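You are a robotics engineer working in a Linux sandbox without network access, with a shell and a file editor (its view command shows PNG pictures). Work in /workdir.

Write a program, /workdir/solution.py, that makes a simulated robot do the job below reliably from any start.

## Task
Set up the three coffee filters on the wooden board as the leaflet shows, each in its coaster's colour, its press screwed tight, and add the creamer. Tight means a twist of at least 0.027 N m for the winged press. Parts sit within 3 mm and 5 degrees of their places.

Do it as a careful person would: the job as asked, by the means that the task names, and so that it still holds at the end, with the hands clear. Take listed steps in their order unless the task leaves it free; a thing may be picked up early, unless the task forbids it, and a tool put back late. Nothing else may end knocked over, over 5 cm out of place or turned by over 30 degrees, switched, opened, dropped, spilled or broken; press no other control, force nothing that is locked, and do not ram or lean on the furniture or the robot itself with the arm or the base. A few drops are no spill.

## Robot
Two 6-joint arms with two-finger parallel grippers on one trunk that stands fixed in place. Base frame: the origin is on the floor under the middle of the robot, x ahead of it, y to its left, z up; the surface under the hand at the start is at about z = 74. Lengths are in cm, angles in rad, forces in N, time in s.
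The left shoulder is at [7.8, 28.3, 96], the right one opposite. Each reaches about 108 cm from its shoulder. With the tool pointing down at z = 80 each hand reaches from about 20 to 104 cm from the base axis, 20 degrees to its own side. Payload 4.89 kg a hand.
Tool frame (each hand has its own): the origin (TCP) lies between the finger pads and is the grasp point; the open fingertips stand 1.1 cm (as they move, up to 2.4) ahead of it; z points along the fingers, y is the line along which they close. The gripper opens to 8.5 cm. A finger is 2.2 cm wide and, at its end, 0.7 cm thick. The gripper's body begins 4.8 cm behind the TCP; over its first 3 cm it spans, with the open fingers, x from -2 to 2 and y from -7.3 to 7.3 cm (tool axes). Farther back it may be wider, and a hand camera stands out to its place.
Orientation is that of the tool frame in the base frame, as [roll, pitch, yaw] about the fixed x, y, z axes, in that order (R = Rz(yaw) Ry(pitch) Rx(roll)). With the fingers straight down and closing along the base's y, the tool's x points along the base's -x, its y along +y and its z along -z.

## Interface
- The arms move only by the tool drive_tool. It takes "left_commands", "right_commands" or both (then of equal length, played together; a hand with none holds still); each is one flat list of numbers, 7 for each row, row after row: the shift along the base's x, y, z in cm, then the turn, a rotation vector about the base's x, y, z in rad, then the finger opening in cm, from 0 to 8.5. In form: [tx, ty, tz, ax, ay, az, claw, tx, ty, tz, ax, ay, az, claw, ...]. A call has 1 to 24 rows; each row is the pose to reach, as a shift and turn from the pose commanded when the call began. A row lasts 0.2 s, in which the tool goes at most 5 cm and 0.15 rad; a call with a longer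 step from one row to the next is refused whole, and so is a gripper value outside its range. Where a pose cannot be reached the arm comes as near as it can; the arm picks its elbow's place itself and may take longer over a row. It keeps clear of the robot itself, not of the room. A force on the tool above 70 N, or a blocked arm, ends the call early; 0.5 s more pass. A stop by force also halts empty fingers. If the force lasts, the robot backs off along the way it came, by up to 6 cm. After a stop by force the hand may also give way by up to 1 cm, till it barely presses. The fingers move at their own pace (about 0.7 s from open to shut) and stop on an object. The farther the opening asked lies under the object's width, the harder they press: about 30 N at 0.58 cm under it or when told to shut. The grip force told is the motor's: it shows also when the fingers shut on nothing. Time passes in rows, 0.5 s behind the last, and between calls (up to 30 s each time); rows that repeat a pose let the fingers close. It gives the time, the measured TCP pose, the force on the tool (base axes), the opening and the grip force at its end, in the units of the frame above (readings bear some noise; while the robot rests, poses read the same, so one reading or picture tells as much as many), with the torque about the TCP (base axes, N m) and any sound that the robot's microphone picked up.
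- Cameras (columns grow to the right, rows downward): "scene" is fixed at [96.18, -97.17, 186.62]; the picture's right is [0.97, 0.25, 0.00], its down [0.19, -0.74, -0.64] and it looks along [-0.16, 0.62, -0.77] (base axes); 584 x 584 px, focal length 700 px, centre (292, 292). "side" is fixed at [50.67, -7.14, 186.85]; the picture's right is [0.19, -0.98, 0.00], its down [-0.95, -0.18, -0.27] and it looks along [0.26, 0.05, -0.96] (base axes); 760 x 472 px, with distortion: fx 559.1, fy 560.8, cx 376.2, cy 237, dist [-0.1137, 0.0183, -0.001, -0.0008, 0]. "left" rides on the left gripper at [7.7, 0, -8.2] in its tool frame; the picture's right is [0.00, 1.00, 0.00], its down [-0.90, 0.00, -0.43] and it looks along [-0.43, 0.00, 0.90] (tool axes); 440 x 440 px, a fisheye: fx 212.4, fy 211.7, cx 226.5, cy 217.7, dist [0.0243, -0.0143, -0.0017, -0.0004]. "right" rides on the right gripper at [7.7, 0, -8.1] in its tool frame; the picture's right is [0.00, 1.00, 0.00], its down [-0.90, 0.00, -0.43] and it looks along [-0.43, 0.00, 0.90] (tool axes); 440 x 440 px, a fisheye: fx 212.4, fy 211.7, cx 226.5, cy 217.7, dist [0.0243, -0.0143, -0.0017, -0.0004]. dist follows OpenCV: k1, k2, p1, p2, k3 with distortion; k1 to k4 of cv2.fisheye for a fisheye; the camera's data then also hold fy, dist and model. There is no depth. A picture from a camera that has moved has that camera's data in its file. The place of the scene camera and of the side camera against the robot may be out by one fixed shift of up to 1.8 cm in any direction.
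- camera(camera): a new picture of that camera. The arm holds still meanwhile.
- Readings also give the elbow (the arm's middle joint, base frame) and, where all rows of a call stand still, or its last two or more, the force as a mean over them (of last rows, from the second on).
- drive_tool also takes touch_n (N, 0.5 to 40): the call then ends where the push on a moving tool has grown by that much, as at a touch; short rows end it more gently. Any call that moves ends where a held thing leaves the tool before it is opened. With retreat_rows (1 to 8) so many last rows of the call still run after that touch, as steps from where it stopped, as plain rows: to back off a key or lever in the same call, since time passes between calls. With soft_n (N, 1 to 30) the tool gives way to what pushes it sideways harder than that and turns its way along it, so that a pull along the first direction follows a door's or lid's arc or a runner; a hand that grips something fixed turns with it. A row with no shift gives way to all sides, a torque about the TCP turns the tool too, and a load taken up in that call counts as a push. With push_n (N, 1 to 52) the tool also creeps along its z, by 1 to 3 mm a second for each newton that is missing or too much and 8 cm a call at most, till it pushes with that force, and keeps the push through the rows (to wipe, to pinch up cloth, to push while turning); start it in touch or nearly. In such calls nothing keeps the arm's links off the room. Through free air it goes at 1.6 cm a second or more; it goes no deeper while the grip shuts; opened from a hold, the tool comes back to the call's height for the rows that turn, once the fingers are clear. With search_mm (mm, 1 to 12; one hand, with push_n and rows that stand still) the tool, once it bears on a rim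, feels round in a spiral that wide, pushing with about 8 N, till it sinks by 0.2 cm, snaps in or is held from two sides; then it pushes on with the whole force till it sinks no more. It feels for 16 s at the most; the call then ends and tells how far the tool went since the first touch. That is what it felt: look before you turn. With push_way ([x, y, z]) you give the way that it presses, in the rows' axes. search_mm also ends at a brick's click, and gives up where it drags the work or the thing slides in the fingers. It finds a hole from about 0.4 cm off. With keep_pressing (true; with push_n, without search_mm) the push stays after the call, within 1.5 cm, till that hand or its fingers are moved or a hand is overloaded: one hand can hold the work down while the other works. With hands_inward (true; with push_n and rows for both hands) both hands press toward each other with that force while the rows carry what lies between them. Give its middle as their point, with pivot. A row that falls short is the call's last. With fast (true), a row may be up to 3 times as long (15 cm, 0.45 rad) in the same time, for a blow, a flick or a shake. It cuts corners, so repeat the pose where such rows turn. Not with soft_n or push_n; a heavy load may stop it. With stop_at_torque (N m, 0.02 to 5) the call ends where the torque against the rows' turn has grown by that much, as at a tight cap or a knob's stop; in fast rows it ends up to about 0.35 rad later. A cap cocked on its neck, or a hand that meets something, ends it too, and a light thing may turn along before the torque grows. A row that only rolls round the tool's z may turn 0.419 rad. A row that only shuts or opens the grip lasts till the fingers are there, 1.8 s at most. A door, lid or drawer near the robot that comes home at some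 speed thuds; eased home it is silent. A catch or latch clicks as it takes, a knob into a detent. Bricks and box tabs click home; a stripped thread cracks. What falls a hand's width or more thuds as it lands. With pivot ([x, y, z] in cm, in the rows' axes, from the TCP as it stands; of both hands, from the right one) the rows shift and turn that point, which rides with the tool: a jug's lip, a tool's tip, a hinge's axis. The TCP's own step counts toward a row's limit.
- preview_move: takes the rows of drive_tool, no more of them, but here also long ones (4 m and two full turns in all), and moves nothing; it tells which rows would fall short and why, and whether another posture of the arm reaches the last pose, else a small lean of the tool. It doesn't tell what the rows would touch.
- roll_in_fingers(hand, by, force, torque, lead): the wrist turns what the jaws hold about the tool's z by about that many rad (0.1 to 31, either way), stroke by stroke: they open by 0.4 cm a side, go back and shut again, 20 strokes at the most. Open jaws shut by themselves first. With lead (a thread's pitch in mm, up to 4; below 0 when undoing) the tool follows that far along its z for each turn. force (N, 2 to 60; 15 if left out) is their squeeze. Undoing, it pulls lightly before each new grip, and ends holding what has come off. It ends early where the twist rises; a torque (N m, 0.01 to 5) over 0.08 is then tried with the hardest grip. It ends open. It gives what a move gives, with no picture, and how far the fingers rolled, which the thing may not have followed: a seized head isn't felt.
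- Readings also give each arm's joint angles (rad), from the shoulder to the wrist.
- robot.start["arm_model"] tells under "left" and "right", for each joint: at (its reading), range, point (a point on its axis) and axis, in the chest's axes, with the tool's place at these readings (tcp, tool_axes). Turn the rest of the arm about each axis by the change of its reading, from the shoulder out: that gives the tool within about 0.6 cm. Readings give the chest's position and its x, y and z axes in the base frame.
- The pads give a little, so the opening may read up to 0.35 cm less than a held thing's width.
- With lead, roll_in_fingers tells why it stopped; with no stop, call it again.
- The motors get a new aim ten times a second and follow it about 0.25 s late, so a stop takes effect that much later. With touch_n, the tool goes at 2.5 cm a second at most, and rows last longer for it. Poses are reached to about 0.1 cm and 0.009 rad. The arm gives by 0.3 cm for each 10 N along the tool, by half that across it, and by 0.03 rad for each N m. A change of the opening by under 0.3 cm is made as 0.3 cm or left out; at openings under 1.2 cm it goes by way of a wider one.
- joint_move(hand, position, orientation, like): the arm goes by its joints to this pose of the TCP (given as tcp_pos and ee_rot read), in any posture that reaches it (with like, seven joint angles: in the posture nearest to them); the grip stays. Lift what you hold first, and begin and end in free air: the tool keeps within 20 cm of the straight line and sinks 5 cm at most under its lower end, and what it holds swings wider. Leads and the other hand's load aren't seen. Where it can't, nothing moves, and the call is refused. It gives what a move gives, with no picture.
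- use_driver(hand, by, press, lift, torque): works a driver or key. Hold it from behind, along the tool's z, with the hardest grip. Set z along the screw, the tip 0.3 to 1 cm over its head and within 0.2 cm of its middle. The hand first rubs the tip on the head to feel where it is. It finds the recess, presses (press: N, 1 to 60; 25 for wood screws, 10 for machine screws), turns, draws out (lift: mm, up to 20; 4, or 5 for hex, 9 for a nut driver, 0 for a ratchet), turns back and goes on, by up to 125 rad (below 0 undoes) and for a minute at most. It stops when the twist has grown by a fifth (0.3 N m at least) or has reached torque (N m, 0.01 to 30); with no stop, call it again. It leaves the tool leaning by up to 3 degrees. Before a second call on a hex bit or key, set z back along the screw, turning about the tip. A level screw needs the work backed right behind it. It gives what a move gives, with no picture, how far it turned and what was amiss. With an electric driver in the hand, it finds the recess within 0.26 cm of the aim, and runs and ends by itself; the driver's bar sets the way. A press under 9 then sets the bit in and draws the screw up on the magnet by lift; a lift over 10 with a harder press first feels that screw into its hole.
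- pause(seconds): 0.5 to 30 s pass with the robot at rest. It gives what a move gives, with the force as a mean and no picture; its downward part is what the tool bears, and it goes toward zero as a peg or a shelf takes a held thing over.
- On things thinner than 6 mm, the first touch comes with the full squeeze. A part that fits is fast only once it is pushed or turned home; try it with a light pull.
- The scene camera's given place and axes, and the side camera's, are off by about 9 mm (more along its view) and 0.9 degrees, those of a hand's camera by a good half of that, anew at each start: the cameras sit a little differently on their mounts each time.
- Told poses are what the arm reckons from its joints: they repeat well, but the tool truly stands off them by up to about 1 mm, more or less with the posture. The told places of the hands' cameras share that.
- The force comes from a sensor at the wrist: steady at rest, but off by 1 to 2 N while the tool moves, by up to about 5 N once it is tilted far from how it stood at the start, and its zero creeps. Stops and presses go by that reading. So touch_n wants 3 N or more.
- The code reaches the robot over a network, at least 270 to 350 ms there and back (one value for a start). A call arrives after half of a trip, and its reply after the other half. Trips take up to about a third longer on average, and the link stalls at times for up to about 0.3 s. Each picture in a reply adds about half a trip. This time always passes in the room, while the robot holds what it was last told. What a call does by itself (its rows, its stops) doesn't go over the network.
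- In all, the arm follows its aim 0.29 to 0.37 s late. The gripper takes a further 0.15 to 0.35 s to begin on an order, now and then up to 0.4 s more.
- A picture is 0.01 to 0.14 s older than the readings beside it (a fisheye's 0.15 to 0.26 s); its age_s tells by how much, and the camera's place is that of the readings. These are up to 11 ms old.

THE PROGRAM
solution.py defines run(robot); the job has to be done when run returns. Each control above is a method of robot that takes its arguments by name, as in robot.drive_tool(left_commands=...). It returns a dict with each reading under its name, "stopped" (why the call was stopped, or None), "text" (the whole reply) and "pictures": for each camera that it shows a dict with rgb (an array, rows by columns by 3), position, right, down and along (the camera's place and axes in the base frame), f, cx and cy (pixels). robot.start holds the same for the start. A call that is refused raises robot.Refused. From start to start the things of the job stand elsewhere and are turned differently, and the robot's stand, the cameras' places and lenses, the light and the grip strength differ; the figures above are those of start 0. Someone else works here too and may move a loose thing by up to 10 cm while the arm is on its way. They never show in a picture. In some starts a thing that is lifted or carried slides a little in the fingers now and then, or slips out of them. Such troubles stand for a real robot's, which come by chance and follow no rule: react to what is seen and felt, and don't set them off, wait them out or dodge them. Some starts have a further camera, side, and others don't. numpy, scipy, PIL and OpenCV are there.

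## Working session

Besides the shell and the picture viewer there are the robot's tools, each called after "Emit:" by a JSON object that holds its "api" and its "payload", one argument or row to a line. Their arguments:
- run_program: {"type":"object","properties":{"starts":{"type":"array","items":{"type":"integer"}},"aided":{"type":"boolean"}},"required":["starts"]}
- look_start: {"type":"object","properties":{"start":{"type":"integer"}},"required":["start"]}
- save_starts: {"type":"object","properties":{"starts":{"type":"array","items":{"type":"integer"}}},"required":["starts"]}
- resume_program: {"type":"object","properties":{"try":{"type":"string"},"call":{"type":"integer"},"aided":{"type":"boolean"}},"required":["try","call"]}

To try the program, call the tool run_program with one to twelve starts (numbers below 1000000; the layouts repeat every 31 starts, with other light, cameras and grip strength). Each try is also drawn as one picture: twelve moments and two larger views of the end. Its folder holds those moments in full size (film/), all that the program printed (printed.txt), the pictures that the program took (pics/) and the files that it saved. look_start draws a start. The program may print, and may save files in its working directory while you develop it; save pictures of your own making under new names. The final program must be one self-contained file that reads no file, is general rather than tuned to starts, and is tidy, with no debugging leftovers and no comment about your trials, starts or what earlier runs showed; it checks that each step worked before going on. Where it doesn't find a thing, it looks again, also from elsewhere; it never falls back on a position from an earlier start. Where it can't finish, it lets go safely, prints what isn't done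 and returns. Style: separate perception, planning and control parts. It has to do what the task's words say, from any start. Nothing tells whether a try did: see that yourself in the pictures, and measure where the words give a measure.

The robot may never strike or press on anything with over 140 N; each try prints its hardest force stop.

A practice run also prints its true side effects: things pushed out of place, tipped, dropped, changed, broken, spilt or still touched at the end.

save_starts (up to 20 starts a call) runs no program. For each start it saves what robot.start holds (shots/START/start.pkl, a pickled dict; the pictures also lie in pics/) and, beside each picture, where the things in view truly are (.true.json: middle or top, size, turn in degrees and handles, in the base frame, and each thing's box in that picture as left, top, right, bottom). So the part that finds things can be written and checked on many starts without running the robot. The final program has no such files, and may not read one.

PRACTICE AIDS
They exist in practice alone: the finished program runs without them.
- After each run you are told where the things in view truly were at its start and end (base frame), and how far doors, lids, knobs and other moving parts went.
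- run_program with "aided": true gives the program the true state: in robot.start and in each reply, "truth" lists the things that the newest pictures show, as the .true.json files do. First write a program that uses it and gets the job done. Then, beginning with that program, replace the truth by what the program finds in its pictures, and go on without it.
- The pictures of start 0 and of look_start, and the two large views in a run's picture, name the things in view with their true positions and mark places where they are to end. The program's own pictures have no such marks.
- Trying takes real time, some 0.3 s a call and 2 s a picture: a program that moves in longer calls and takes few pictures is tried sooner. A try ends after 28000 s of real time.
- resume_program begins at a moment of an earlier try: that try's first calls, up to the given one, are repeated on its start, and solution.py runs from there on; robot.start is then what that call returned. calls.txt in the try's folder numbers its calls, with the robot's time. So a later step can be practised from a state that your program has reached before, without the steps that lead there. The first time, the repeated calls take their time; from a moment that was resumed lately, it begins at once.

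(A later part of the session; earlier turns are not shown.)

Emit:
{"api": "run_program", "payload": {
  "starts": [1,2,3,4,5,6],
  "aided": true
}}

```text
start 1: the program ran to its end; ended at 1745 s after 848 calls; force stops 0; side effects: none; picture: runs/015_start1/film.png
truly, at the start (base frame, cm): short glass middle [92.8, 38.2, 77.8], turned -86.0 degrees; red drip plate middle [87.5, -7.4, 74.9], turned 0.0 degrees; red brewing cup middle [96.4, -42.4, 76.7], turned 68.0 degrees; red phin lid middle [55.4, 16.1, 75.9], turned 134.0 degrees; short glass middle [79.2, 20.6, 77.8], turned 167.0 degrees; gold drip plate middle [86.8, -21.3, 74.9], turned 150.0 degrees; gold brewing cup middle [76.0, -40.2, 76.7], turned 2.0 degrees; gold phin lid middle [60.4, -17.0, 75.9], turned 60.0 degrees; short glass middle [81.7, 32.9, 77.8], turned 150.0 degrees; blue drip plate middle [87.5, 4.2, 74.9], turned -84.0 degrees; blue brewing cup middle [95.3, -33.9, 76.7], turned -176.0 degrees; blue phin lid middle [107.6, 20.8, 75.9], turned -74.0 degrees; china creamer middle [68.2, 35.3, 76.5], turned -36.0 degrees; winged press middle [63.2, -28.8, 75.6], turned -2.0 degrees; winged press middle [81.4, -32.4, 75.6], turned 113.0 degrees; winged press middle [85.6, -44.7, 75.6], turned 176.0 degrees
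truly, at the end (base frame, cm): short glass middle [73.1, -15.5, 79.6], turned 166.0 degrees; red drip plate middle [73.1, 5.5, 83.6], turned 126.0 degrees; red brewing cup middle [73.1, 5.4, 86.3], turned -88.0 degrees; red phin lid middle [73.0, 5.4, 90.3], turned 163.0 degrees; short glass middle [73.1, 5.5, 79.6], turned 131.0 degrees; gold drip plate middle [73.0, -5.2, 83.6], turned -129.0 degrees; gold brewing cup middle [73.0, -5.1, 86.3], turned 94.0 degrees; gold phin lid middle [73.1, -5.2, 90.3], turned 30.0 degrees; short glass middle [73.0, -5.1, 79.6], turned 85.0 degrees; blue drip plate middle [73.0, -15.6, 83.6], turned 179.0 degrees; blue brewing cup middle [72.9, -15.7, 86.3], turned 93.0 degrees; blue phin lid middle [72.9, -15.7, 90.3], turned 135.0 degrees; china creamer middle [73.0, -23.0, 78.3], turned -141.0 degrees; winged press middle [73.0, -5.1, 87.4], turned -25.0 degrees; winged press middle [72.9, -15.7, 87.4], turned 167.0 degrees; winged press middle [73.1, 5.4, 87.4], turned 63.0 degrees
trouble with the press of the blue filter: the part does not go into its place
the press is no longer where it was
trouble with the lid of the red filter: the part does not go into its place
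trouble with the lid of the blue filter: the part does not go into its place
cpu 60.2 sim 1744.5

start 2: the program ran to its end; ended at 1508 s after 734 calls; force stops 0; side effects: none; picture: runs/015_start2/film.png
truly, at the start (base frame, cm): short glass middle [83.2, 31.3, 77.8], turned -61.0 degrees; red drip plate middle [91.1, -3.0, 74.9], turned -100.0 degrees; red brewing cup middle [97.2, -45.8, 76.7], turned 158.0 degrees; red phin lid middle [72.4, 22.5, 75.9], turned 112.0 degrees; short glass middle [86.0, 22.0, 77.8], turned -9.0 degrees; gold drip plate middle [90.4, -17.7, 74.9], turned -41.0 degrees; gold brewing cup middle [84.8, -43.7, 76.7], turned -73.0 degrees; gold phin lid middle [76.5, 44.1, 75.9], turned 53.0 degrees; short glass middle [56.8, 14.1, 77.8], turned -179.0 degrees; blue drip plate middle [91.7, 8.5, 74.9], turned -70.0 degrees; blue brewing cup middle [90.1, -30.3, 76.7], turned -32.0 degrees; blue phin lid middle [64.5, 34.4, 75.9], turned 99.0 degrees; china creamer middle [63.6, 23.2, 76.5], turned 89.0 degrees; winged press middle [75.7, -32.8, 75.6], turned 163.0 degrees; winged press middle [65.0, -29.5, 75.6], turned 67.0 degrees; winged press middle [58.8, -41.3, 75.6], turned 1.0 degrees
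truly, at the end (base frame, cm): short glass middle [73.1, -10.5, 79.6], turned -141.0 degrees; red drip plate middle [73.1, 10.6, 83.6], turned -61.0 degrees; red brewing cup middle [73.2, 10.5, 86.3], turned -96.0 degrees; red phin lid middle [73.2, 10.5, 90.3], turned 50.0 degrees; short glass middle [73.1, 0.0, 79.6], turned -57.0 degrees; gold drip plate middle [73.0, 0.0, 83.6], turned -54.0 degrees; gold brewing cup middle [73.1, 0.0, 86.3], turned -90.0 degrees; gold phin lid middle [73.0, 0.1, 90.3], turned -24.0 degrees; short glass middle [73.1, 10.6, 79.6], turned -153.0 degrees; blue drip plate middle [73.2, -10.5, 83.6], turned 169.0 degrees; blue brewing cup middle [73.2, -10.5, 86.3], turned -93.0 degrees; blue phin lid middle [73.2, -10.6, 90.3], turned 144.0 degrees; china creamer middle [73.0, -18.0, 78.3], turned 14.0 degrees; winged press middle [73.1, 0.0, 87.4], turned -14.0 degrees; winged press middle [73.2, -10.5, 87.4], turned -169.0 degrees; winged press middle [73.2, 10.5, 87.4], turned -171.0 degrees
trouble with the press of the gold filter: there is no clear way
trouble with the press of the gold filter: the part does not go into its place
trouble with clearing up: nothing bore the part where it should stand
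trouble with the lid of the red filter: the part does not go into its place
cpu 57.3 sim 1507.6

start 3: the program ran to its end; ended at 1087 s after 526 calls; force stops 0; side effects: phin lid1 on the floor; picture: runs/015_start3/film.png
truly, at the start (base frame, cm): short glass middle [92.2, 34.1, 77.8], turned -160.0 degrees; red drip plate middle [84.9, -13.9, 74.9], turned -94.0 degrees; red brewing cup middle [92.7, -24.8, 76.7], turned 65.0 degrees; red phin lid middle [58.1, 17.6, 75.9], turned -125.0 degrees; short glass middle [77.5, 20.7, 77.8], turned -111.0 degrees; gold drip plate middle [71.8, -39.2, 74.9], turned -172.0 degrees; gold brewing cup middle [97.6, -42.3, 76.7], turned 105.0 degrees; gold phin lid middle [58.5, -10.8, 75.9], turned 172.0 degrees; short glass middle [84.8, 9.2, 77.8], turned -51.0 degrees; blue drip plate middle [87.4, -2.2, 74.9], turned -3.0 degrees; blue brewing cup middle [84.0, -35.2, 76.7], turned -108.0 degrees; blue phin lid middle [86.5, 24.4, 75.9], turned -163.0 degrees; china creamer middle [70.2, 32.3, 76.5], turned 32.0 degrees; winged press middle [55.2, -22.9, 75.6], turned -168.0 degrees; winged press middle [76.6, -55.3, 75.6], turned 111.0 degrees; winged press middle [58.8, -48.2, 75.6], turned 86.0 degrees
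truly, at the end (base frame, cm): short glass middle [73.1, -20.4, 79.6], turned 78.0 degrees; red drip plate middle [73.1, 0.5, 83.6], turned -134.0 degrees; red brewing cup middle [73.2, 0.5, 86.3], turned 85.0 degrees; red phin lid middle [73.2, 0.6, 90.3], turned -169.0 degrees; short glass middle [72.9, -10.0, 79.6], turned -155.0 degrees; gold drip plate middle [73.0, -10.0, 83.6], turned 163.0 degrees; gold brewing cup middle [73.1, -10.0, 86.3], turned 95.0 degrees; gold phin lid middle [17.9, -0.9, 5.0], turned -103.0 degrees; short glass middle [73.0, 0.6, 79.6], turned -69.0 degrees; blue drip plate middle [73.1, -20.4, 83.6], turned -97.0 degrees; blue brewing cup middle [73.2, -20.4, 86.3], turned 88.0 degrees; blue phin lid middle [86.5, 24.4, 75.9], turned -163.0 degrees; china creamer middle [73.0, -28.0, 78.3], turned -73.0 degrees; winged press middle [73.2, -20.4, 87.4], turned -179.0 degrees; winged press middle [73.1, -10.0, 87.4], turned -145.0 degrees; winged press middle [73.2, 0.5, 87.4], turned -157.0 degrees
trouble with the lid of the gold filter: the arm fell short of a pose
trouble with clearing up: the arm fell short of a pose
trouble with clearing up: the arm fell short of a pose
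trouble with clearing up: the arm fell short of a pose
trouble with the lid of the gold filter: there is no clear way
trouble with clearing up: there is no clear way
trouble with clearing up: there is no clear way
trouble with clearing up: there is no clear way
trouble with the lid of the gold filter: there is no clear way
trouble with clearing up: there is no clear way
trouble with clearing up: there is no clear way
trouble with clearing up: there is no clear way
trouble with the lid of the gold filter: there is no clear way
trouble with clearing up: there is no clear way
trouble with clearing up: there is no clear way
trouble with clearing up: there is no clear way
trouble with the lid of the blue filter: there is no clear way
trouble with clearing up: there is no clear way
trouble with clearing up: there is no clear way
trouble with clearing up: there is no clear way
trouble with the lid of the blue filter: there is no clear way
trouble with clearing up: there is no clear way
trouble with clearing up: there is no clear way
trouble with clearing up: there is no clear way
trouble with the lid of the blue filter: there is no clear way
trouble with clearing up: there is no clear way
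trouble with clearing up: there is no clear way
trouble with clearing up: there is no clear way
trouble with the lid of the blue filter: there is no clear way
trouble with clearing up: there is no clear way
trouble with clearing up: there is no clear way
trouble with clearing up: there is no clear way
trouble with checking the red stack: there is no clear way
trouble with checking the red stack: there is no clear way
trouble with checking the gold stack: there is no clear way
trouble with checking the gold stack: there is no clear way
trouble with checking the blue stack: there is no clear way
trouble with checking the blue stack: there is no clear way
trouble with checking the grey stack: there is no clear way
trouble with checking the grey stack: there is no clear way
trouble with moving the hands clear: there is no clear way
trouble with moving the hands clear: there is no clear way
NOT DONE: the lid of the gold filter, and what comes after it there
NOT DONE: the lid of the blue filter, and what comes after it there
cpu 74.7 sim 1087.0

start 4: the program ran to its end; ended at 1171 s after 560 calls; force stops 0; side effects: none; picture: runs/015_start4/film.png
truly, at the start (base frame, cm): short glass middle [78.7, 14.7, 77.8], turned 94.0 degrees; red drip plate middle [88.6, -13.8, 74.9], turned -91.0 degrees; red brewing cup middle [94.5, -40.4, 76.7], turned -5.0 degrees; red phin lid middle [61.5, 20.2, 75.9], turned 161.0 degrees; short glass middle [67.2, 33.3, 77.8], turned -46.0 degrees; gold drip plate middle [89.1, -28.9, 74.9], turned 162.0 degrees; gold brewing cup middle [81.5, -42.2, 76.7], turned 71.0 degrees; gold phin lid middle [70.4, 13.6, 75.9], turned -97.0 degrees; short glass middle [90.1, 14.1, 77.8], turned -24.0 degrees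; blue drip plate middle [88.0, -0.3, 74.9], turned -139.0 degrees; blue brewing cup middle [60.1, -49.2, 76.7], turned 10.0 degrees; blue phin lid middle [80.4, 26.7, 75.9], turned 62.0 degrees; china creamer middle [89.1, 29.3, 76.5], turned 175.0 degrees; winged press middle [69.6, -62.1, 75.6], turned -122.0 degrees; winged press middle [60.4, -9.8, 75.6], turned 67.0 degrees; winged press middle [56.1, -28.5, 75.6], turned -49.0 degrees
truly, at the end (base frame, cm): short glass middle [73.1, -10.0, 79.6], turned 27.0 degrees; red drip plate middle [73.2, 0.5, 83.6], turned -61.0 degrees; red brewing cup middle [73.2, 0.5, 86.3], turned -86.0 degrees; red phin lid middle [61.5, 20.2, 75.9], turned 161.0 degrees; short glass middle [73.1, -20.5, 79.6], turned -151.0 degrees; gold drip plate middle [73.1, -9.9, 83.6], turned 89.0 degrees; gold brewing cup middle [73.1, -9.9, 86.3], turned 93.0 degrees; gold phin lid middle [70.4, 13.6, 75.9], turned -97.0 degrees; short glass middle [73.1, 0.5, 79.6], turned -60.0 degrees; blue drip plate middle [73.2, -20.4, 83.6], turned 176.0 degrees; blue brewing cup middle [53.3, -4.8, 76.7], turned 106.0 degrees; blue phin lid middle [80.4, 26.7, 75.9], turned 62.0 degrees; china creamer middle [73.0, -28.0, 78.3], turned 71.0 degrees; winged press middle [53.3, -4.8, 78.1], turned -76.0 degrees; winged press middle [73.1, -9.9, 87.4], turned -101.0 degrees; winged press middle [73.2, 0.5, 87.4], turned 140.0 degrees
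the glass is not where it was
trouble with the press of the blue filter: nothing bore the part where it should stand
trouble with the press of the blue filter: nothing bore the part where it should stand
trouble with clearing up: the arm fell short of a pose
trouble with clearing up: the arm fell short of a pose
trouble with clearing up: the part does not go into its place
the press is not where it was
trouble with the press of the blue filter: the fingers touched something on their way to the press
Traceback (most recent call last):
  File "solution.py", line 2101, in run
    _run(robot)
    ~~~~^^^^^^^
  File "solution.py", line 1963, in run
    Job(robot).do()
    ~~~~~~~~~~~~~^^
  File "solution.py", line 1952, in do
    self.work()
    ~~~~~~~~~^^
  File "solution.py", line 1941, in work
    self.attempt("clearing up", self.recover, 3)
    ~~~~~~~~~~~~^^^^^^^^^^^^^^^^^^^^^^^^^^^^^^^^
  File "solution.py", line 1926, in attempt
    action()
    ~~~~~~^^
  File "solution.py", line 1899, in recover
    self.world.parts.remove(load.part)
    ~~~~~~~~~~~~~~~~~~~~~~~^^^^^^^^^^^
ValueError: list.remove(x): x not in list

cpu 44.0 sim 1170.7

start 5: the program ran to its end; ended at 1294 s after 616 calls; force stops 0; side effects: none; picture: runs/015_start5/film.png
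truly, at the start (base frame, cm): short glass middle [85.5, 14.4, 77.8], turned 66.0 degrees; red drip plate middle [88.8, -21.2, 74.9], turned -110.0 degrees; red brewing cup middle [87.5, -37.9, 76.7], turned 79.0 degrees; red phin lid middle [92.0, 26.1, 75.9], turned 51.0 degrees; short glass middle [103.0, 13.2, 77.8], turned 61.0 degrees; gold drip plate middle [80.5, -60.1, 74.9], turned 53.0 degrees; gold brewing cup middle [60.5, -40.3, 76.7], turned -103.0 degrees; gold phin lid middle [66.5, 14.0, 75.9], turned 104.0 degrees; short glass middle [52.1, 17.5, 77.8], turned -160.0 degrees; blue drip plate middle [87.7, -5.0, 74.9], turned -122.0 degrees; blue brewing cup middle [70.4, -38.6, 76.7], turned -27.0 degrees; blue phin lid middle [57.0, -9.1, 75.9], turned -121.0 degrees; china creamer middle [74.8, 27.0, 76.5], turned -108.0 degrees; winged press middle [97.5, -47.1, 75.6], turned -112.0 degrees; winged press middle [59.3, -48.7, 75.6], turned -15.0 degrees; winged press middle [67.3, -54.6, 75.6], turned 120.0 degrees
truly, at the end (base frame, cm): short glass middle [73.1, 0.5, 79.6], turned 92.0 degrees; red drip plate middle [73.1, 0.6, 83.6], turned -99.0 degrees; red brewing cup middle [73.1, 0.6, 86.3], turned 94.0 degrees; red phin lid middle [73.1, 0.6, 90.3], turned -10.0 degrees; short glass middle [73.0, -20.5, 79.6], turned 13.0 degrees; gold drip plate middle [73.1, -10.0, 83.6], turned 146.0 degrees; gold brewing cup middle [73.1, -10.0, 86.3], turned -86.0 degrees; gold phin lid middle [73.1, -10.0, 90.3], turned 59.0 degrees; short glass middle [73.0, -10.0, 79.6], turned 133.0 degrees; blue drip plate middle [72.9, -20.6, 83.6], turned 139.0 degrees; blue brewing cup middle [73.0, -20.5, 86.3], turned -85.0 degrees; blue phin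 lid middle [72.9, -20.5, 90.3], turned -119.0 degrees; china creamer middle [73.0, -28.1, 78.3], turned -175.0 degrees; winged press middle [73.0, -20.5, 87.4], turned 34.0 degrees; winged press middle [73.1, 0.6, 87.4], turned 125.0 degrees; winged press middle [73.1, -10.0, 87.4], turned -70.0 degrees
the glass is no longer where it was
the table has changed
trouble with the lid of the blue filter: it slipped out of the fingers
trouble with the lid of the blue filter: it slipped out of the fingers
cpu 52.4 sim 1294.2

start 6: the program ran to its end; ended at 1139 s after 568 calls; force stops 0; side effects: none; picture: runs/015_start6/film.png
truly, at the start (base frame, cm): short glass middle [103.3, 28.0, 77.8], turned -127.0 degrees; red drip plate middle [88.5, 9.2, 74.9], turned 75.0 degrees; red brewing cup middle [88.1, -21.7, 76.7], turned -17.0 degrees; red phin lid middle [70.9, 41.4, 75.9], turned -107.0 degrees; short glass middle [92.7, 37.5, 77.8], turned -65.0 degrees; gold drip plate middle [88.8, -2.8, 74.9], turned -102.0 degrees; gold brewing cup middle [57.1, -13.2, 76.7], turned 33.0 degrees; gold phin lid middle [56.6, 12.9, 75.9], turned 92.0 degrees; short glass middle [60.5, 4.3, 77.8], turned 136.0 degrees; blue drip plate middle [89.2, 24.5, 74.9], turned -9.0 degrees; blue brewing cup middle [78.5, -25.2, 76.7], turned -91.0 degrees; blue phin lid middle [54.6, 21.8, 75.9], turned 139.0 degrees; china creamer middle [59.6, 37.8, 76.5], turned 125.0 degrees; winged press middle [70.6, -26.3, 75.6], turned -101.0 degrees; winged press middle [84.7, -37.9, 75.6], turned 102.0 degrees; winged press middle [76.5, -38.7, 75.6], turned 84.0 degrees
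truly, at the end (base frame, cm): short glass middle [73.1, -5.6, 79.6], turned -158.0 degrees; red drip plate middle [73.0, 15.4, 83.6], turned -177.0 degrees; red brewing cup middle [72.9, 15.4, 86.3], turned 89.0 degrees; red phin lid middle [70.9, 41.4, 75.9], turned -107.0 degrees; short glass middle [73.0, 5.0, 79.6], turned -125.0 degrees; gold drip plate middle [72.9, 5.1, 83.6], turned -130.0 degrees; gold brewing cup middle [72.9, 5.2, 86.3], turned 77.0 degrees; gold phin lid middle [56.6, 12.9, 75.9], turned 92.0 degrees; short glass middle [73.1, 15.4, 79.6], turned 162.0 degrees; blue drip plate middle [73.1, -5.6, 83.6], turned -70.0 degrees; blue brewing cup middle [73.1, -5.6, 86.3], turned -57.0 degrees; blue phin lid middle [54.6, 21.8, 75.9], turned 139.0 degrees; china creamer middle [73.0, -13.0, 78.3], turned 51.0 degrees; winged press middle [58.8, -1.4, 76.6], turned -90.0 degrees; winged press middle [72.9, 15.4, 87.4], turned -18.0 degrees; winged press middle [73.6, 6.5, 88.5], turned -104.0 degrees
trouble with screwing the gold filter's press tight: the fingers shut to 0.0 cm, not to 0.6 cm
the top of the gold stack is not as it should be
trouble with screwing the gold filter's press tight: the press is not to be seen upright in its cup
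the top of the gold stack is not as it should be
trouble with screwing the gold filter's press tight: the press is not to be seen upright in its cup
trouble with screwing the gold filter's press tight: the press is not to be seen upright in its cup
the top of the gold stack is not as it should be
trouble with the press of the gold filter: the part does not go into its place
trouble with clearing up: nothing bore the part where it should stand
trouble with clearing up: nothing bore the part where it should stand
trouble with clearing up: nothing bore the part where it should stand
the press is not where it was
trouble with the press of the gold filter: there is no clear way
Traceback (most recent call last):
  File "solution.py", line 2101, in run
    _run(robot)
    ~~~~^^^^^^^
  File "solution.py", line 1963, in run
    Job(robot).do()
    ~~~~~~~~~~~~~^^
  File "solution.py", line 1952, in do
    self.work()
    ~~~~~~~~~^^
  File "solution.py", line 1941, in work
    self.attempt("clearing up", self.recover, 3)
    ~~~~~~~~~~~~^^^^^^^^^^^^^^^^^^^^^^^^^^^^^^^^
  File "solution.py", line 1926, in attempt
    action()
    ~~~~~~^^
  File "solution.py", line 1899, in recover
    self.world.parts.remove(load.part)
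    ~~~~~~~~~~~~~~~~~~~~~~~^^^^^^^^^^^
ValueError: list.remove(x): x not in list

cpu 55.0 sim 1138.5
```

```bash
cd /workdir; ls -la --time-style=full-iso runs/015_start*/trace.txt | cut -c30-; cat > dev/tr.sh <<'EOF'
#!/bin/bash
# tr.sh run pattern nth before after
f=/workdir/runs/$1/trace.txt; n=$(grep -n "$2" $f | sed -n "${3:-1}p" | cut -d: -f1)
sed -n "$((n-${4:-20})),$((n+${5:-3}))p" $f | sed -e 's/follow<//; s/<do<run//; s/<attempt<work//; s/<set_up<attempt//; s/stopped in row/STOP/; s/true-believed/t-b/; s/  */ /g' | cut -c1-${W:-170}
EOF
chmod +x dev/tr.sh; dev/tr.sh 015_start1 "does not go into" 1 62 1 | grep -v "^\[[ 0-9.]*\] LOOK" | head -48; echo; dev/tr.sh 015_start1 "does not go into" 2 68 0 | grep -v "^\[[ 0-9.]*\] LOOK"| head -36
```

```text
20 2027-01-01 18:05:10.397695435 +0000 runs/015_start1/trace.txt
93 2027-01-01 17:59:45.482086031 +0000 runs/015_start2/trace.txt
11 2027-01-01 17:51:17.810614401 +0000 runs/015_start3/trace.txt
42 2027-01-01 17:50:21.056151564 +0000 runs/015_start4/trace.txt
61 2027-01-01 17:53:40.476849744 +0000 runs/015_start5/trace.txt
45 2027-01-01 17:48:17.214609645 +0000 runs/015_start6/trace.txt
[ 490 1020.4] R 4 [54.18 -5.03 81.57] [-1. 38. -0.] w 2.6 2.6 0.1 F [-0.2 1.8 0. ] Tz -0.2 shift_to<pick<fetch
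[ 491 1023.7] R 12 {'touch_n': 4.0} [55.81 -5.01 76.87] [-1. 37. 0.] w 2.6 2.6 0.0 F [-0.2 1.8 -0.1] Tz -0.19 feel_to<pick<fetch<set_up
[ 492 1023.7] TRUTH regrip press t-b [-0.3 0.01 -0.03] true [59.1, -5.1, 75.6] tilt 102 / 101.5 yaw 179.0 / -1
[ 493 1026.1] R 1 [55.8 -5.01 76.87] [-1. 37. 0.] w 0.0 0.6 38.6 F [ 0. 1.9 -0.1] Tz -0.21 open_to<close_on<pick<fetch
[ 494 1028.3] R 6 [55.78 -5.03 79.85] [-1. 37. 0.] w 0.0 0.6 38.7 F [-0.2 1.8 -0.3] Tz -0.21 shift_to<pick<fetch
[ 495 1032.3] R 15 [ 62.68 -14.99 88.73] [-31. -13. -0.] w 0.0 0.6 39.0 F [-0.9 1.2 -0.2] Tz 0.01 go<bring<set_up
[ 496 1036.3] R 15 [ 69.45 -25. 97.7 ] [-60. -64. -1.] w 0.0 0.6 38.2 F [-0.6 2.2 0.5] Tz 0.05 go<bring<set_up
[ 497 1036.3] LOAD moved [-0.91 0.01 0.57] [-0. 0.5 -0. ]
[ 497 1036.3] TRUTH load press t-b [ 0.07 -0.06 1.34] true [68.5, -23.3, 94.7] tilt 0 / 0.6 yaw -60.0 / 120
[ 497 1036.3] STACK blue cup {} [-0.03 -0.18 0.02] support 0.68
[ 497 1036.3] TRUTH stack blue cup t-b [ 0.05 0.16 -0.02] true [73.0, -15.6, 86.3] tilt 0 / 0.0 yaw -133.0 / 45
[ 498 1039.8] R 9 [ 73.89 -17.52 97.16] [-60. -64. 0.] w 0.0 0.6 38.5 F [-0.4 2.2 0.5] Tz 0.08 go<bring<set_up
[ 499 1039.8] LOAD moved [0.01 0. 0.02] [-0. 0.1 -0. ]
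[ 499 1039.8] TRUTH load press t-b [ 0.08 -0.14 1.29] true [73.0, -15.9, 94.1] tilt 1 / 0.4 yaw -60.0 / 120
[ 500 1042.3] R 4 [ 73.94 -17.47 96.62] [-61. -63. -1.] w 0.0 0.6 38.6 F [-0.3 2.2 0. ] Tz 0.09 shift_to<bring<set_up
[ 501 1045.2] R 20 {'touch_n': 3.0} [ 73.99 -17.51 94.64] [-61. -64. -1.] w 0.0 0.6 38.1 F [-1. 2.1 1.8] Tz 0.02 STOP 10 (right hand) feel_to<bring
[ 502 1047.2] R 5 [ 73.89 -17.46 97.18] [-61. -63. -1.] w 0.0 0.6 38.2 F [-0.4 2. -0.3] Tz 0.05 shift_to<bring<set_up
[ 503 1047.2] LOAD moved [0.02 0. 0.03] [-0. 0.1 -0. ]
[ 503 1047.2] TRUTH load press t-b [ 0.01 -0.09 1.38] true [72.9, -15.8, 94.2] tilt 1 / 0.1 yaw -60.0 / 120
[ 504 1049.6] R 4 [ 73.97 -17.48 96.64] [-61. -63. -1.] w 0.0 0.6 38.3 F [-0.4 2. 0. ] Tz 0.08 shift_to<bring<set_up
[ 505 1052.6] R 20 {'touch_n': 3.0} [ 74. -17.5 94.66] [-61. -63. -1.] w 0.0 0.6 38.5 F [-0.5 2.1 1.7] Tz 0.08 STOP 11 (right hand) feel_to<bring
[ 506 1054.6] R 5 [ 73.9 -17.49 97.16] [-61. -63. -1.] w 0.0 0.6 38.3 F [-0.6 1.6 -0.5] Tz 0.02 shift_to<bring<set_up
[ 507 1054.6] LOAD moved [ 0.73 -0. 0.69] [0. 8. 0.]
[ 507 1054.6] TRUTH load press t-b [ 0.31 -0.65 1.07] true [72.9, -15.9, 94.2] tilt 1 / 8.0 yaw -60.0 / 120
[ 508 1057.7] R 7 [ 74.12 -17.49 96.59] [-60. -55. -0.] w 0.0 0.6 37.9 F [-0.8 2.4 0.3] Tz 0.05 shift_to<bring<set_up
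[ 509 1060.4] R 19 {'touch_n': 3.0} [ 74.15 -17.51 94.92] [-60. -55. 0.] w 0.0 0.6 38.7 F [-0.7 1.9 1.1] Tz 0.04 STOP 9 (right hand): feel_to<bring
[ 510 1062.3] R 5 [ 74.07 -17.48 97.18] [-61. -56. -0.] w 0.0 0.6 38.9 F [-0.9 1.9 0.5] Tz 0.01 shift_to<bring<set_up
[ 511 1062.3] LOAD moved [-1.39 0. -1.52] [ -0. -16.2 -0. ]
[ 511 1062.3] TRUTH load press t-b [-0.41 0.66 1.46] true [73.3, -16.2, 93.9] tilt 9 / 16.0 yaw -60.0 / 120
[ 512 1066.2] R 11 [ 73.75 -17.53 96.61] [-62. -72. -2.] w 0.0 0.6 38.6 F [-0.4 2.4 -0.2] Tz 0.09 shift_to<bring<set_up
[ 513 1069.4] R 20 {'touch_n': 3.0} [ 73.72 -17.54 94.36] [-62. -72. -2.] w 0.0 0.6 38.1 F [0.2 2.5 1.6] Tz 0.15 STOP 11 (right hand) feel_to<bring
[ 514 1071.5] R 6 [ 73.83 -17.46 97.25] [-60. -72. -0.] w 0.0 0.6 38.6 F [-0.4 2.6 -0.6] Tz 0.09 shift_to<bring<set_up
[ 515 1071.5] LOAD moved [-0.47 0. -0.79] [-0. -7.7 -0. ]
[ 515 1071.5] TRUTH load press t-b [-0.41 0.79 1.82] true [72.7, -15.4, 94.5] tilt 7 / 7.4 yaw -60.0 / 120
[ 516 1074.6] R 7 [ 74.06 -17.39 96.56] [-62. -79. -2.] w 0.0 0.6 38.5 F [ 0.3 1.8 -0.1] Tz 0.13 shift_to<bring<set_up
[ 517 1077.9] R 19 {'touch_n': 3.0} [ 74.07 -17.35 94.05] [-62. -79. -2.] w 0.0 0.6 38.6 F [0.3 2.2 1. ] Tz 0.15 STOP 12 (right hand) feel_to<bring
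[ 518 1080.1] R 6 [ 74.06 -17.45 97.24] [-61. -80. -1.] w 0.0 0.6 38.2 F [ 0.7 2.1 -0.4] Tz 0.18 shift_to<bring<set_up
[ 519 1080.1] LOAD moved [ 0.35 0. -0.05] [-0. 0.1 -0. ]
[ 519 1080.1] TRUTH load press t-b [-0.26 0.54 1.54] true [72.8, -15.1, 94.8] tilt 15 / 0.4 yaw -60.0 / 120
[ 520 1082.5] R 4 [ 73.84 -17.72 96.18] [-63. -79. -2.] w 0.0 0.6 38.9 F [ 0.6 2.1 -0.2] Tz 0.19 shift_to<bring<set_up
[ 521 1085.5] R 19 {'touch_n': 3.0} [ 73.78 -17.68 94.09] [-63. -79. -3.] w 0.0 0.6 38.2 F [0.6 2.3 2. ] Tz 0.18 STOP 11 (right hand) feel_to<bring
[ 522 1087.7] R 6 [ 73.96 -17.6 96.86] [-60. -79. -1.] w 0.0 0.6 38.5 F [ 0.6 2.4 -0.1] Tz 0.18 shift_to<bring<set_up
[ 523 1087.7] LOAD moved [ 0.06 -0. 0.1 ] [0. 0.5 0. ]
[ 523 1087.7] TRUTH load press t-b [-0.3 0.44 1.59] true [72.6, -15.3, 94.5] tilt 15 / 0.7 yaw -60.0 / 120
[ 524 1090.2] R 4 [ 73.9 -17.46 96.2 ] [-61. -79. -1.] w 0.0 0.6 38.1 F [ 0.6 2.2 -0.3] Tz 0.18 shift_to<bring<set_up
[ 525 1093.3] R 19 {'touch_n': 3.0} [ 73.91 -17.47 94.06] [-61. -79. -1.] w 0.0 0.6 38.2 F [0.4 2.2 1.2] Tz 0.14 STOP 11 (right hand) feel_to<bring
[ 526 1095.5] R 6 [ 73.9 -17.47 96.79] [-62. -79. -2.] w 0.0 0.6 38.1 F [ 0.4 1.9 -0.8] Tz 0.14 shift_to<bring<set_up
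[ 527 1095.5] LOAD moved [ 0.01 -0. 0.02] [0. 0.1 0. ]

[ 647 1350.6] R 5 [ 72.96 -15.69 93.51] [-13. -1. -0.] w 1.8 1.8 0.1 F [-0.4 1. 0.4] Tz 0.01 spin<let_go<tighten<attempt
[ 647 1350.6] PRINT done: screwing the blue filter's press tight
[ 648 1355.3] R 14 [ 41.95 -24.98 102.99] [ 0. -0. -0.] w 1.8 1.8 0.1 F [-0.2 1.1 0.5] Tz 0.0 go<use<pick
[ 649 1358.2] L 9 [55.39 16.12 85.97] [0. 0. 0.] w 7.2 7.16 0.1 F [-0.3 1. -0.3] Tz -0.01 go<pick<fetch
[ 650 1358.2] TRUTH regrip red lid t-b [ 0.03 0.05 -0.05] true [55.4, 16.1, 75.9] tilt 0 / 0.0 yaw 134.0 / 0
[ 651 1360.7] L 1 [55.38 16.12 85.97] [0. 0. 0.] w 3.6 3.56 0.1 F [-0.6 1.4 -0.5] Tz -0.02 open_to<pick<fetch<set_up
[ 652 1362.4] L 4 [55.28 16.04 84.01] [0. 0. 0.] w 3.6 3.56 0.0 F [-0.1 0.7 0.1] Tz -0.02 shift_to<pick<fetch
[ 653 1365.8] L 12 {'touch_n': 4.0} [55.42 16.02 79.02] [0. 0. 0.] w 3.6 3.56 0.0 F [-0.2 0.9 0.1] Tz 0.01 feel_to<pick<fetch<set_up
[ 654 1365.8] TRUTH regrip red lid t-b [ 0.01 0.04 -0.05] true [55.4, 16.1, 75.9] tilt 0 / 0.0 yaw 134.0 / 0
[ 655 1368.0] L 1 [55.42 16.02 79.03] [-0. -0. 0.] w 0.8 1.6 28.6 F [0. 1. 0.1] Tz -0.02 open_to<close_on<pick<fetch
[ 656 1370.2] L 6 [55.39 16.02 82.03] [-0. -0. 0.] w 0.8 1.6 28.5 F [ 0. 1.2 -0.5] Tz -0.04 shift_to<pick<fetch
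[ 657 1375.1] L 19 [78.65 8.73 97.62] [30. -0. -0.] w 0.8 1.6 28.6 F [-0.1 1. -0.1] Tz 0.0 go<bring<set_up
[ 658 1375.1] LOAD moved [ 0. -0.05 -0.05] [ 0. 0.2 -0. ]
[ 658 1375.1] TRUTH load red lid t-b [-0.07 0.02 0.01] true [78.6, 8.7, 94.6] tilt 0 / 0.2 yaw 164.0 / 30
[ 658 1375.1] STACK red cup {} [-0.04 -0.05 -0.03] support 0.55
[ 658 1375.1] TRUTH stack red cup t-b [0.03 0.15 0.03] true [73.0, 5.4, 86.3] tilt 0 / 0.0 yaw -89.0 / -88
[ 659 1378.1] L 6 [72.91 5.26 96.23] [30. -0. -0.] w 0.8 1.6 28.3 F [ 0.2 1.1 -0.5] Tz -0.02 go<bring<set_up
[ 660 1378.1] LOAD moved [-0.1 0.02 0.04] [ 0. -0.8 -0. ]
[ 660 1378.1] TRUTH load red lid t-b [-0.09 -0.06 -0.06] true [72.9, 5.2, 93.1] tilt 0 / 0.9 yaw 164.0 / 30
[ 661 1380.6] L 4 [72.94 5.28 95.58] [30. -1. 0.] w 0.8 1.6 28.0 F [ 0. 1.2 -0.1] Tz -0.03 shift_to<bring<set_up
[ 662 1383.2] L 13 {'touch_n': 3.0} [73.01 5.25 94.05] [30. -1. 0.] w 0.8 1.6 28.1 F [-0.1 0.8 0.1] Tz -0.01 STOP 9 (left hand): feel_to<bring
[ 663 1385.2] L 5 [72.87 5.3 96.19] [29. -1. 0.] w 0.8 1.6 28.4 F [ 0. 0.7 -0.5] Tz -0.03 shift_to<bring<set_up
[ 664 1385.2] LOAD moved [-0.05 0. -0.04] [-0. -0.4 -0. ]
[ 664 1385.2] TRUTH load red lid t-b [-0.13 -0. -0.06] true [72.8, 5.3, 93.1] tilt 1 / 0.4 yaw 163.0 / 30
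[ 665 1387.7] L 4 [73. 5.27 95.54] [30. -1. 0.] w 0.8 1.6 28.1 F [-0.2 0.8 0. ] Tz -0.01 shift_to<bring<set_up
[ 666 1390.3] L 13 {'touch_n': 3.0} [72.96 5.19 94.02] [30. -1. 0.] w 0.8 1.6 28.1 F [-0.2 0.7 -0.1] Tz -0.02 STOP 9 (left hand): feel_to<bring
[ 667 1392.3] L 5 [72.9 5.27 96.17] [29. -2. 0.] w 0.8 1.6 28.1 F [-0.3 0.7 -0.3] Tz -0.02 shift_to<bring<set_up
[ 668 1392.3] LOAD moved [-0.04 0. 0.09] [-0. -0.9 -0. ]
[ 668 1392.3] TRUTH load red lid t-b [-0.13 -0.06 0.05] true [72.8, 5.2, 93.1] tilt 1 / 0.5 yaw 163.0 / 30
[ 669 1394.8] L 4 [73.11 5.34 95.62] [30. -2. -0.] w 0.8 1.6 28.1 F [-0.5 0.9 -0.3] Tz -0.01 shift_to<bring<set_up
[ 670 1397.5] L 13 {'touch_n': 3.0} [73.13 5.25 94.02] [30. -2. 0.] w 0.8 1.6 28.3 F [-0.4 0.4 0.9] Tz -0.02 STOP 9 (left hand): feel_to<bring
[ 671 1399.5] L 5 [73.14 5.25 96.19] [30. -2. 0.] w 0.8 1.6 28.1 F [ 0.1 0.6 -0.9] Tz -0.01 shift_to<bring<set_up
[ 672 1399.5] LOAD moved [-0.05 0.03 0.03] [-0. -0.3 -0. ]
[ 672 1399.5] TRUTH load red lid t-b [-0.15 -0.07 0.06] true [73.0, 5.2, 93.1] tilt 1 / 0.2 yaw 164.0 / 30
[ 673 1402.0] L 4 [72.77 5.26 95.67] [29. -3. 0.] w 0.8 1.6 28.2 F [ 0.1 0.9 -0.4] Tz -0.02 shift_to<bring<set_up
[ 674 1404.8] L 13 {'touch_n': 3.0} [72.82 5.2 94.07] [29. -3. 0.] w 0.8 1.6 28.2 F [0.3 0.9 0.8] Tz -0.01 STOP 10 (left hand): feel_to<bring
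```

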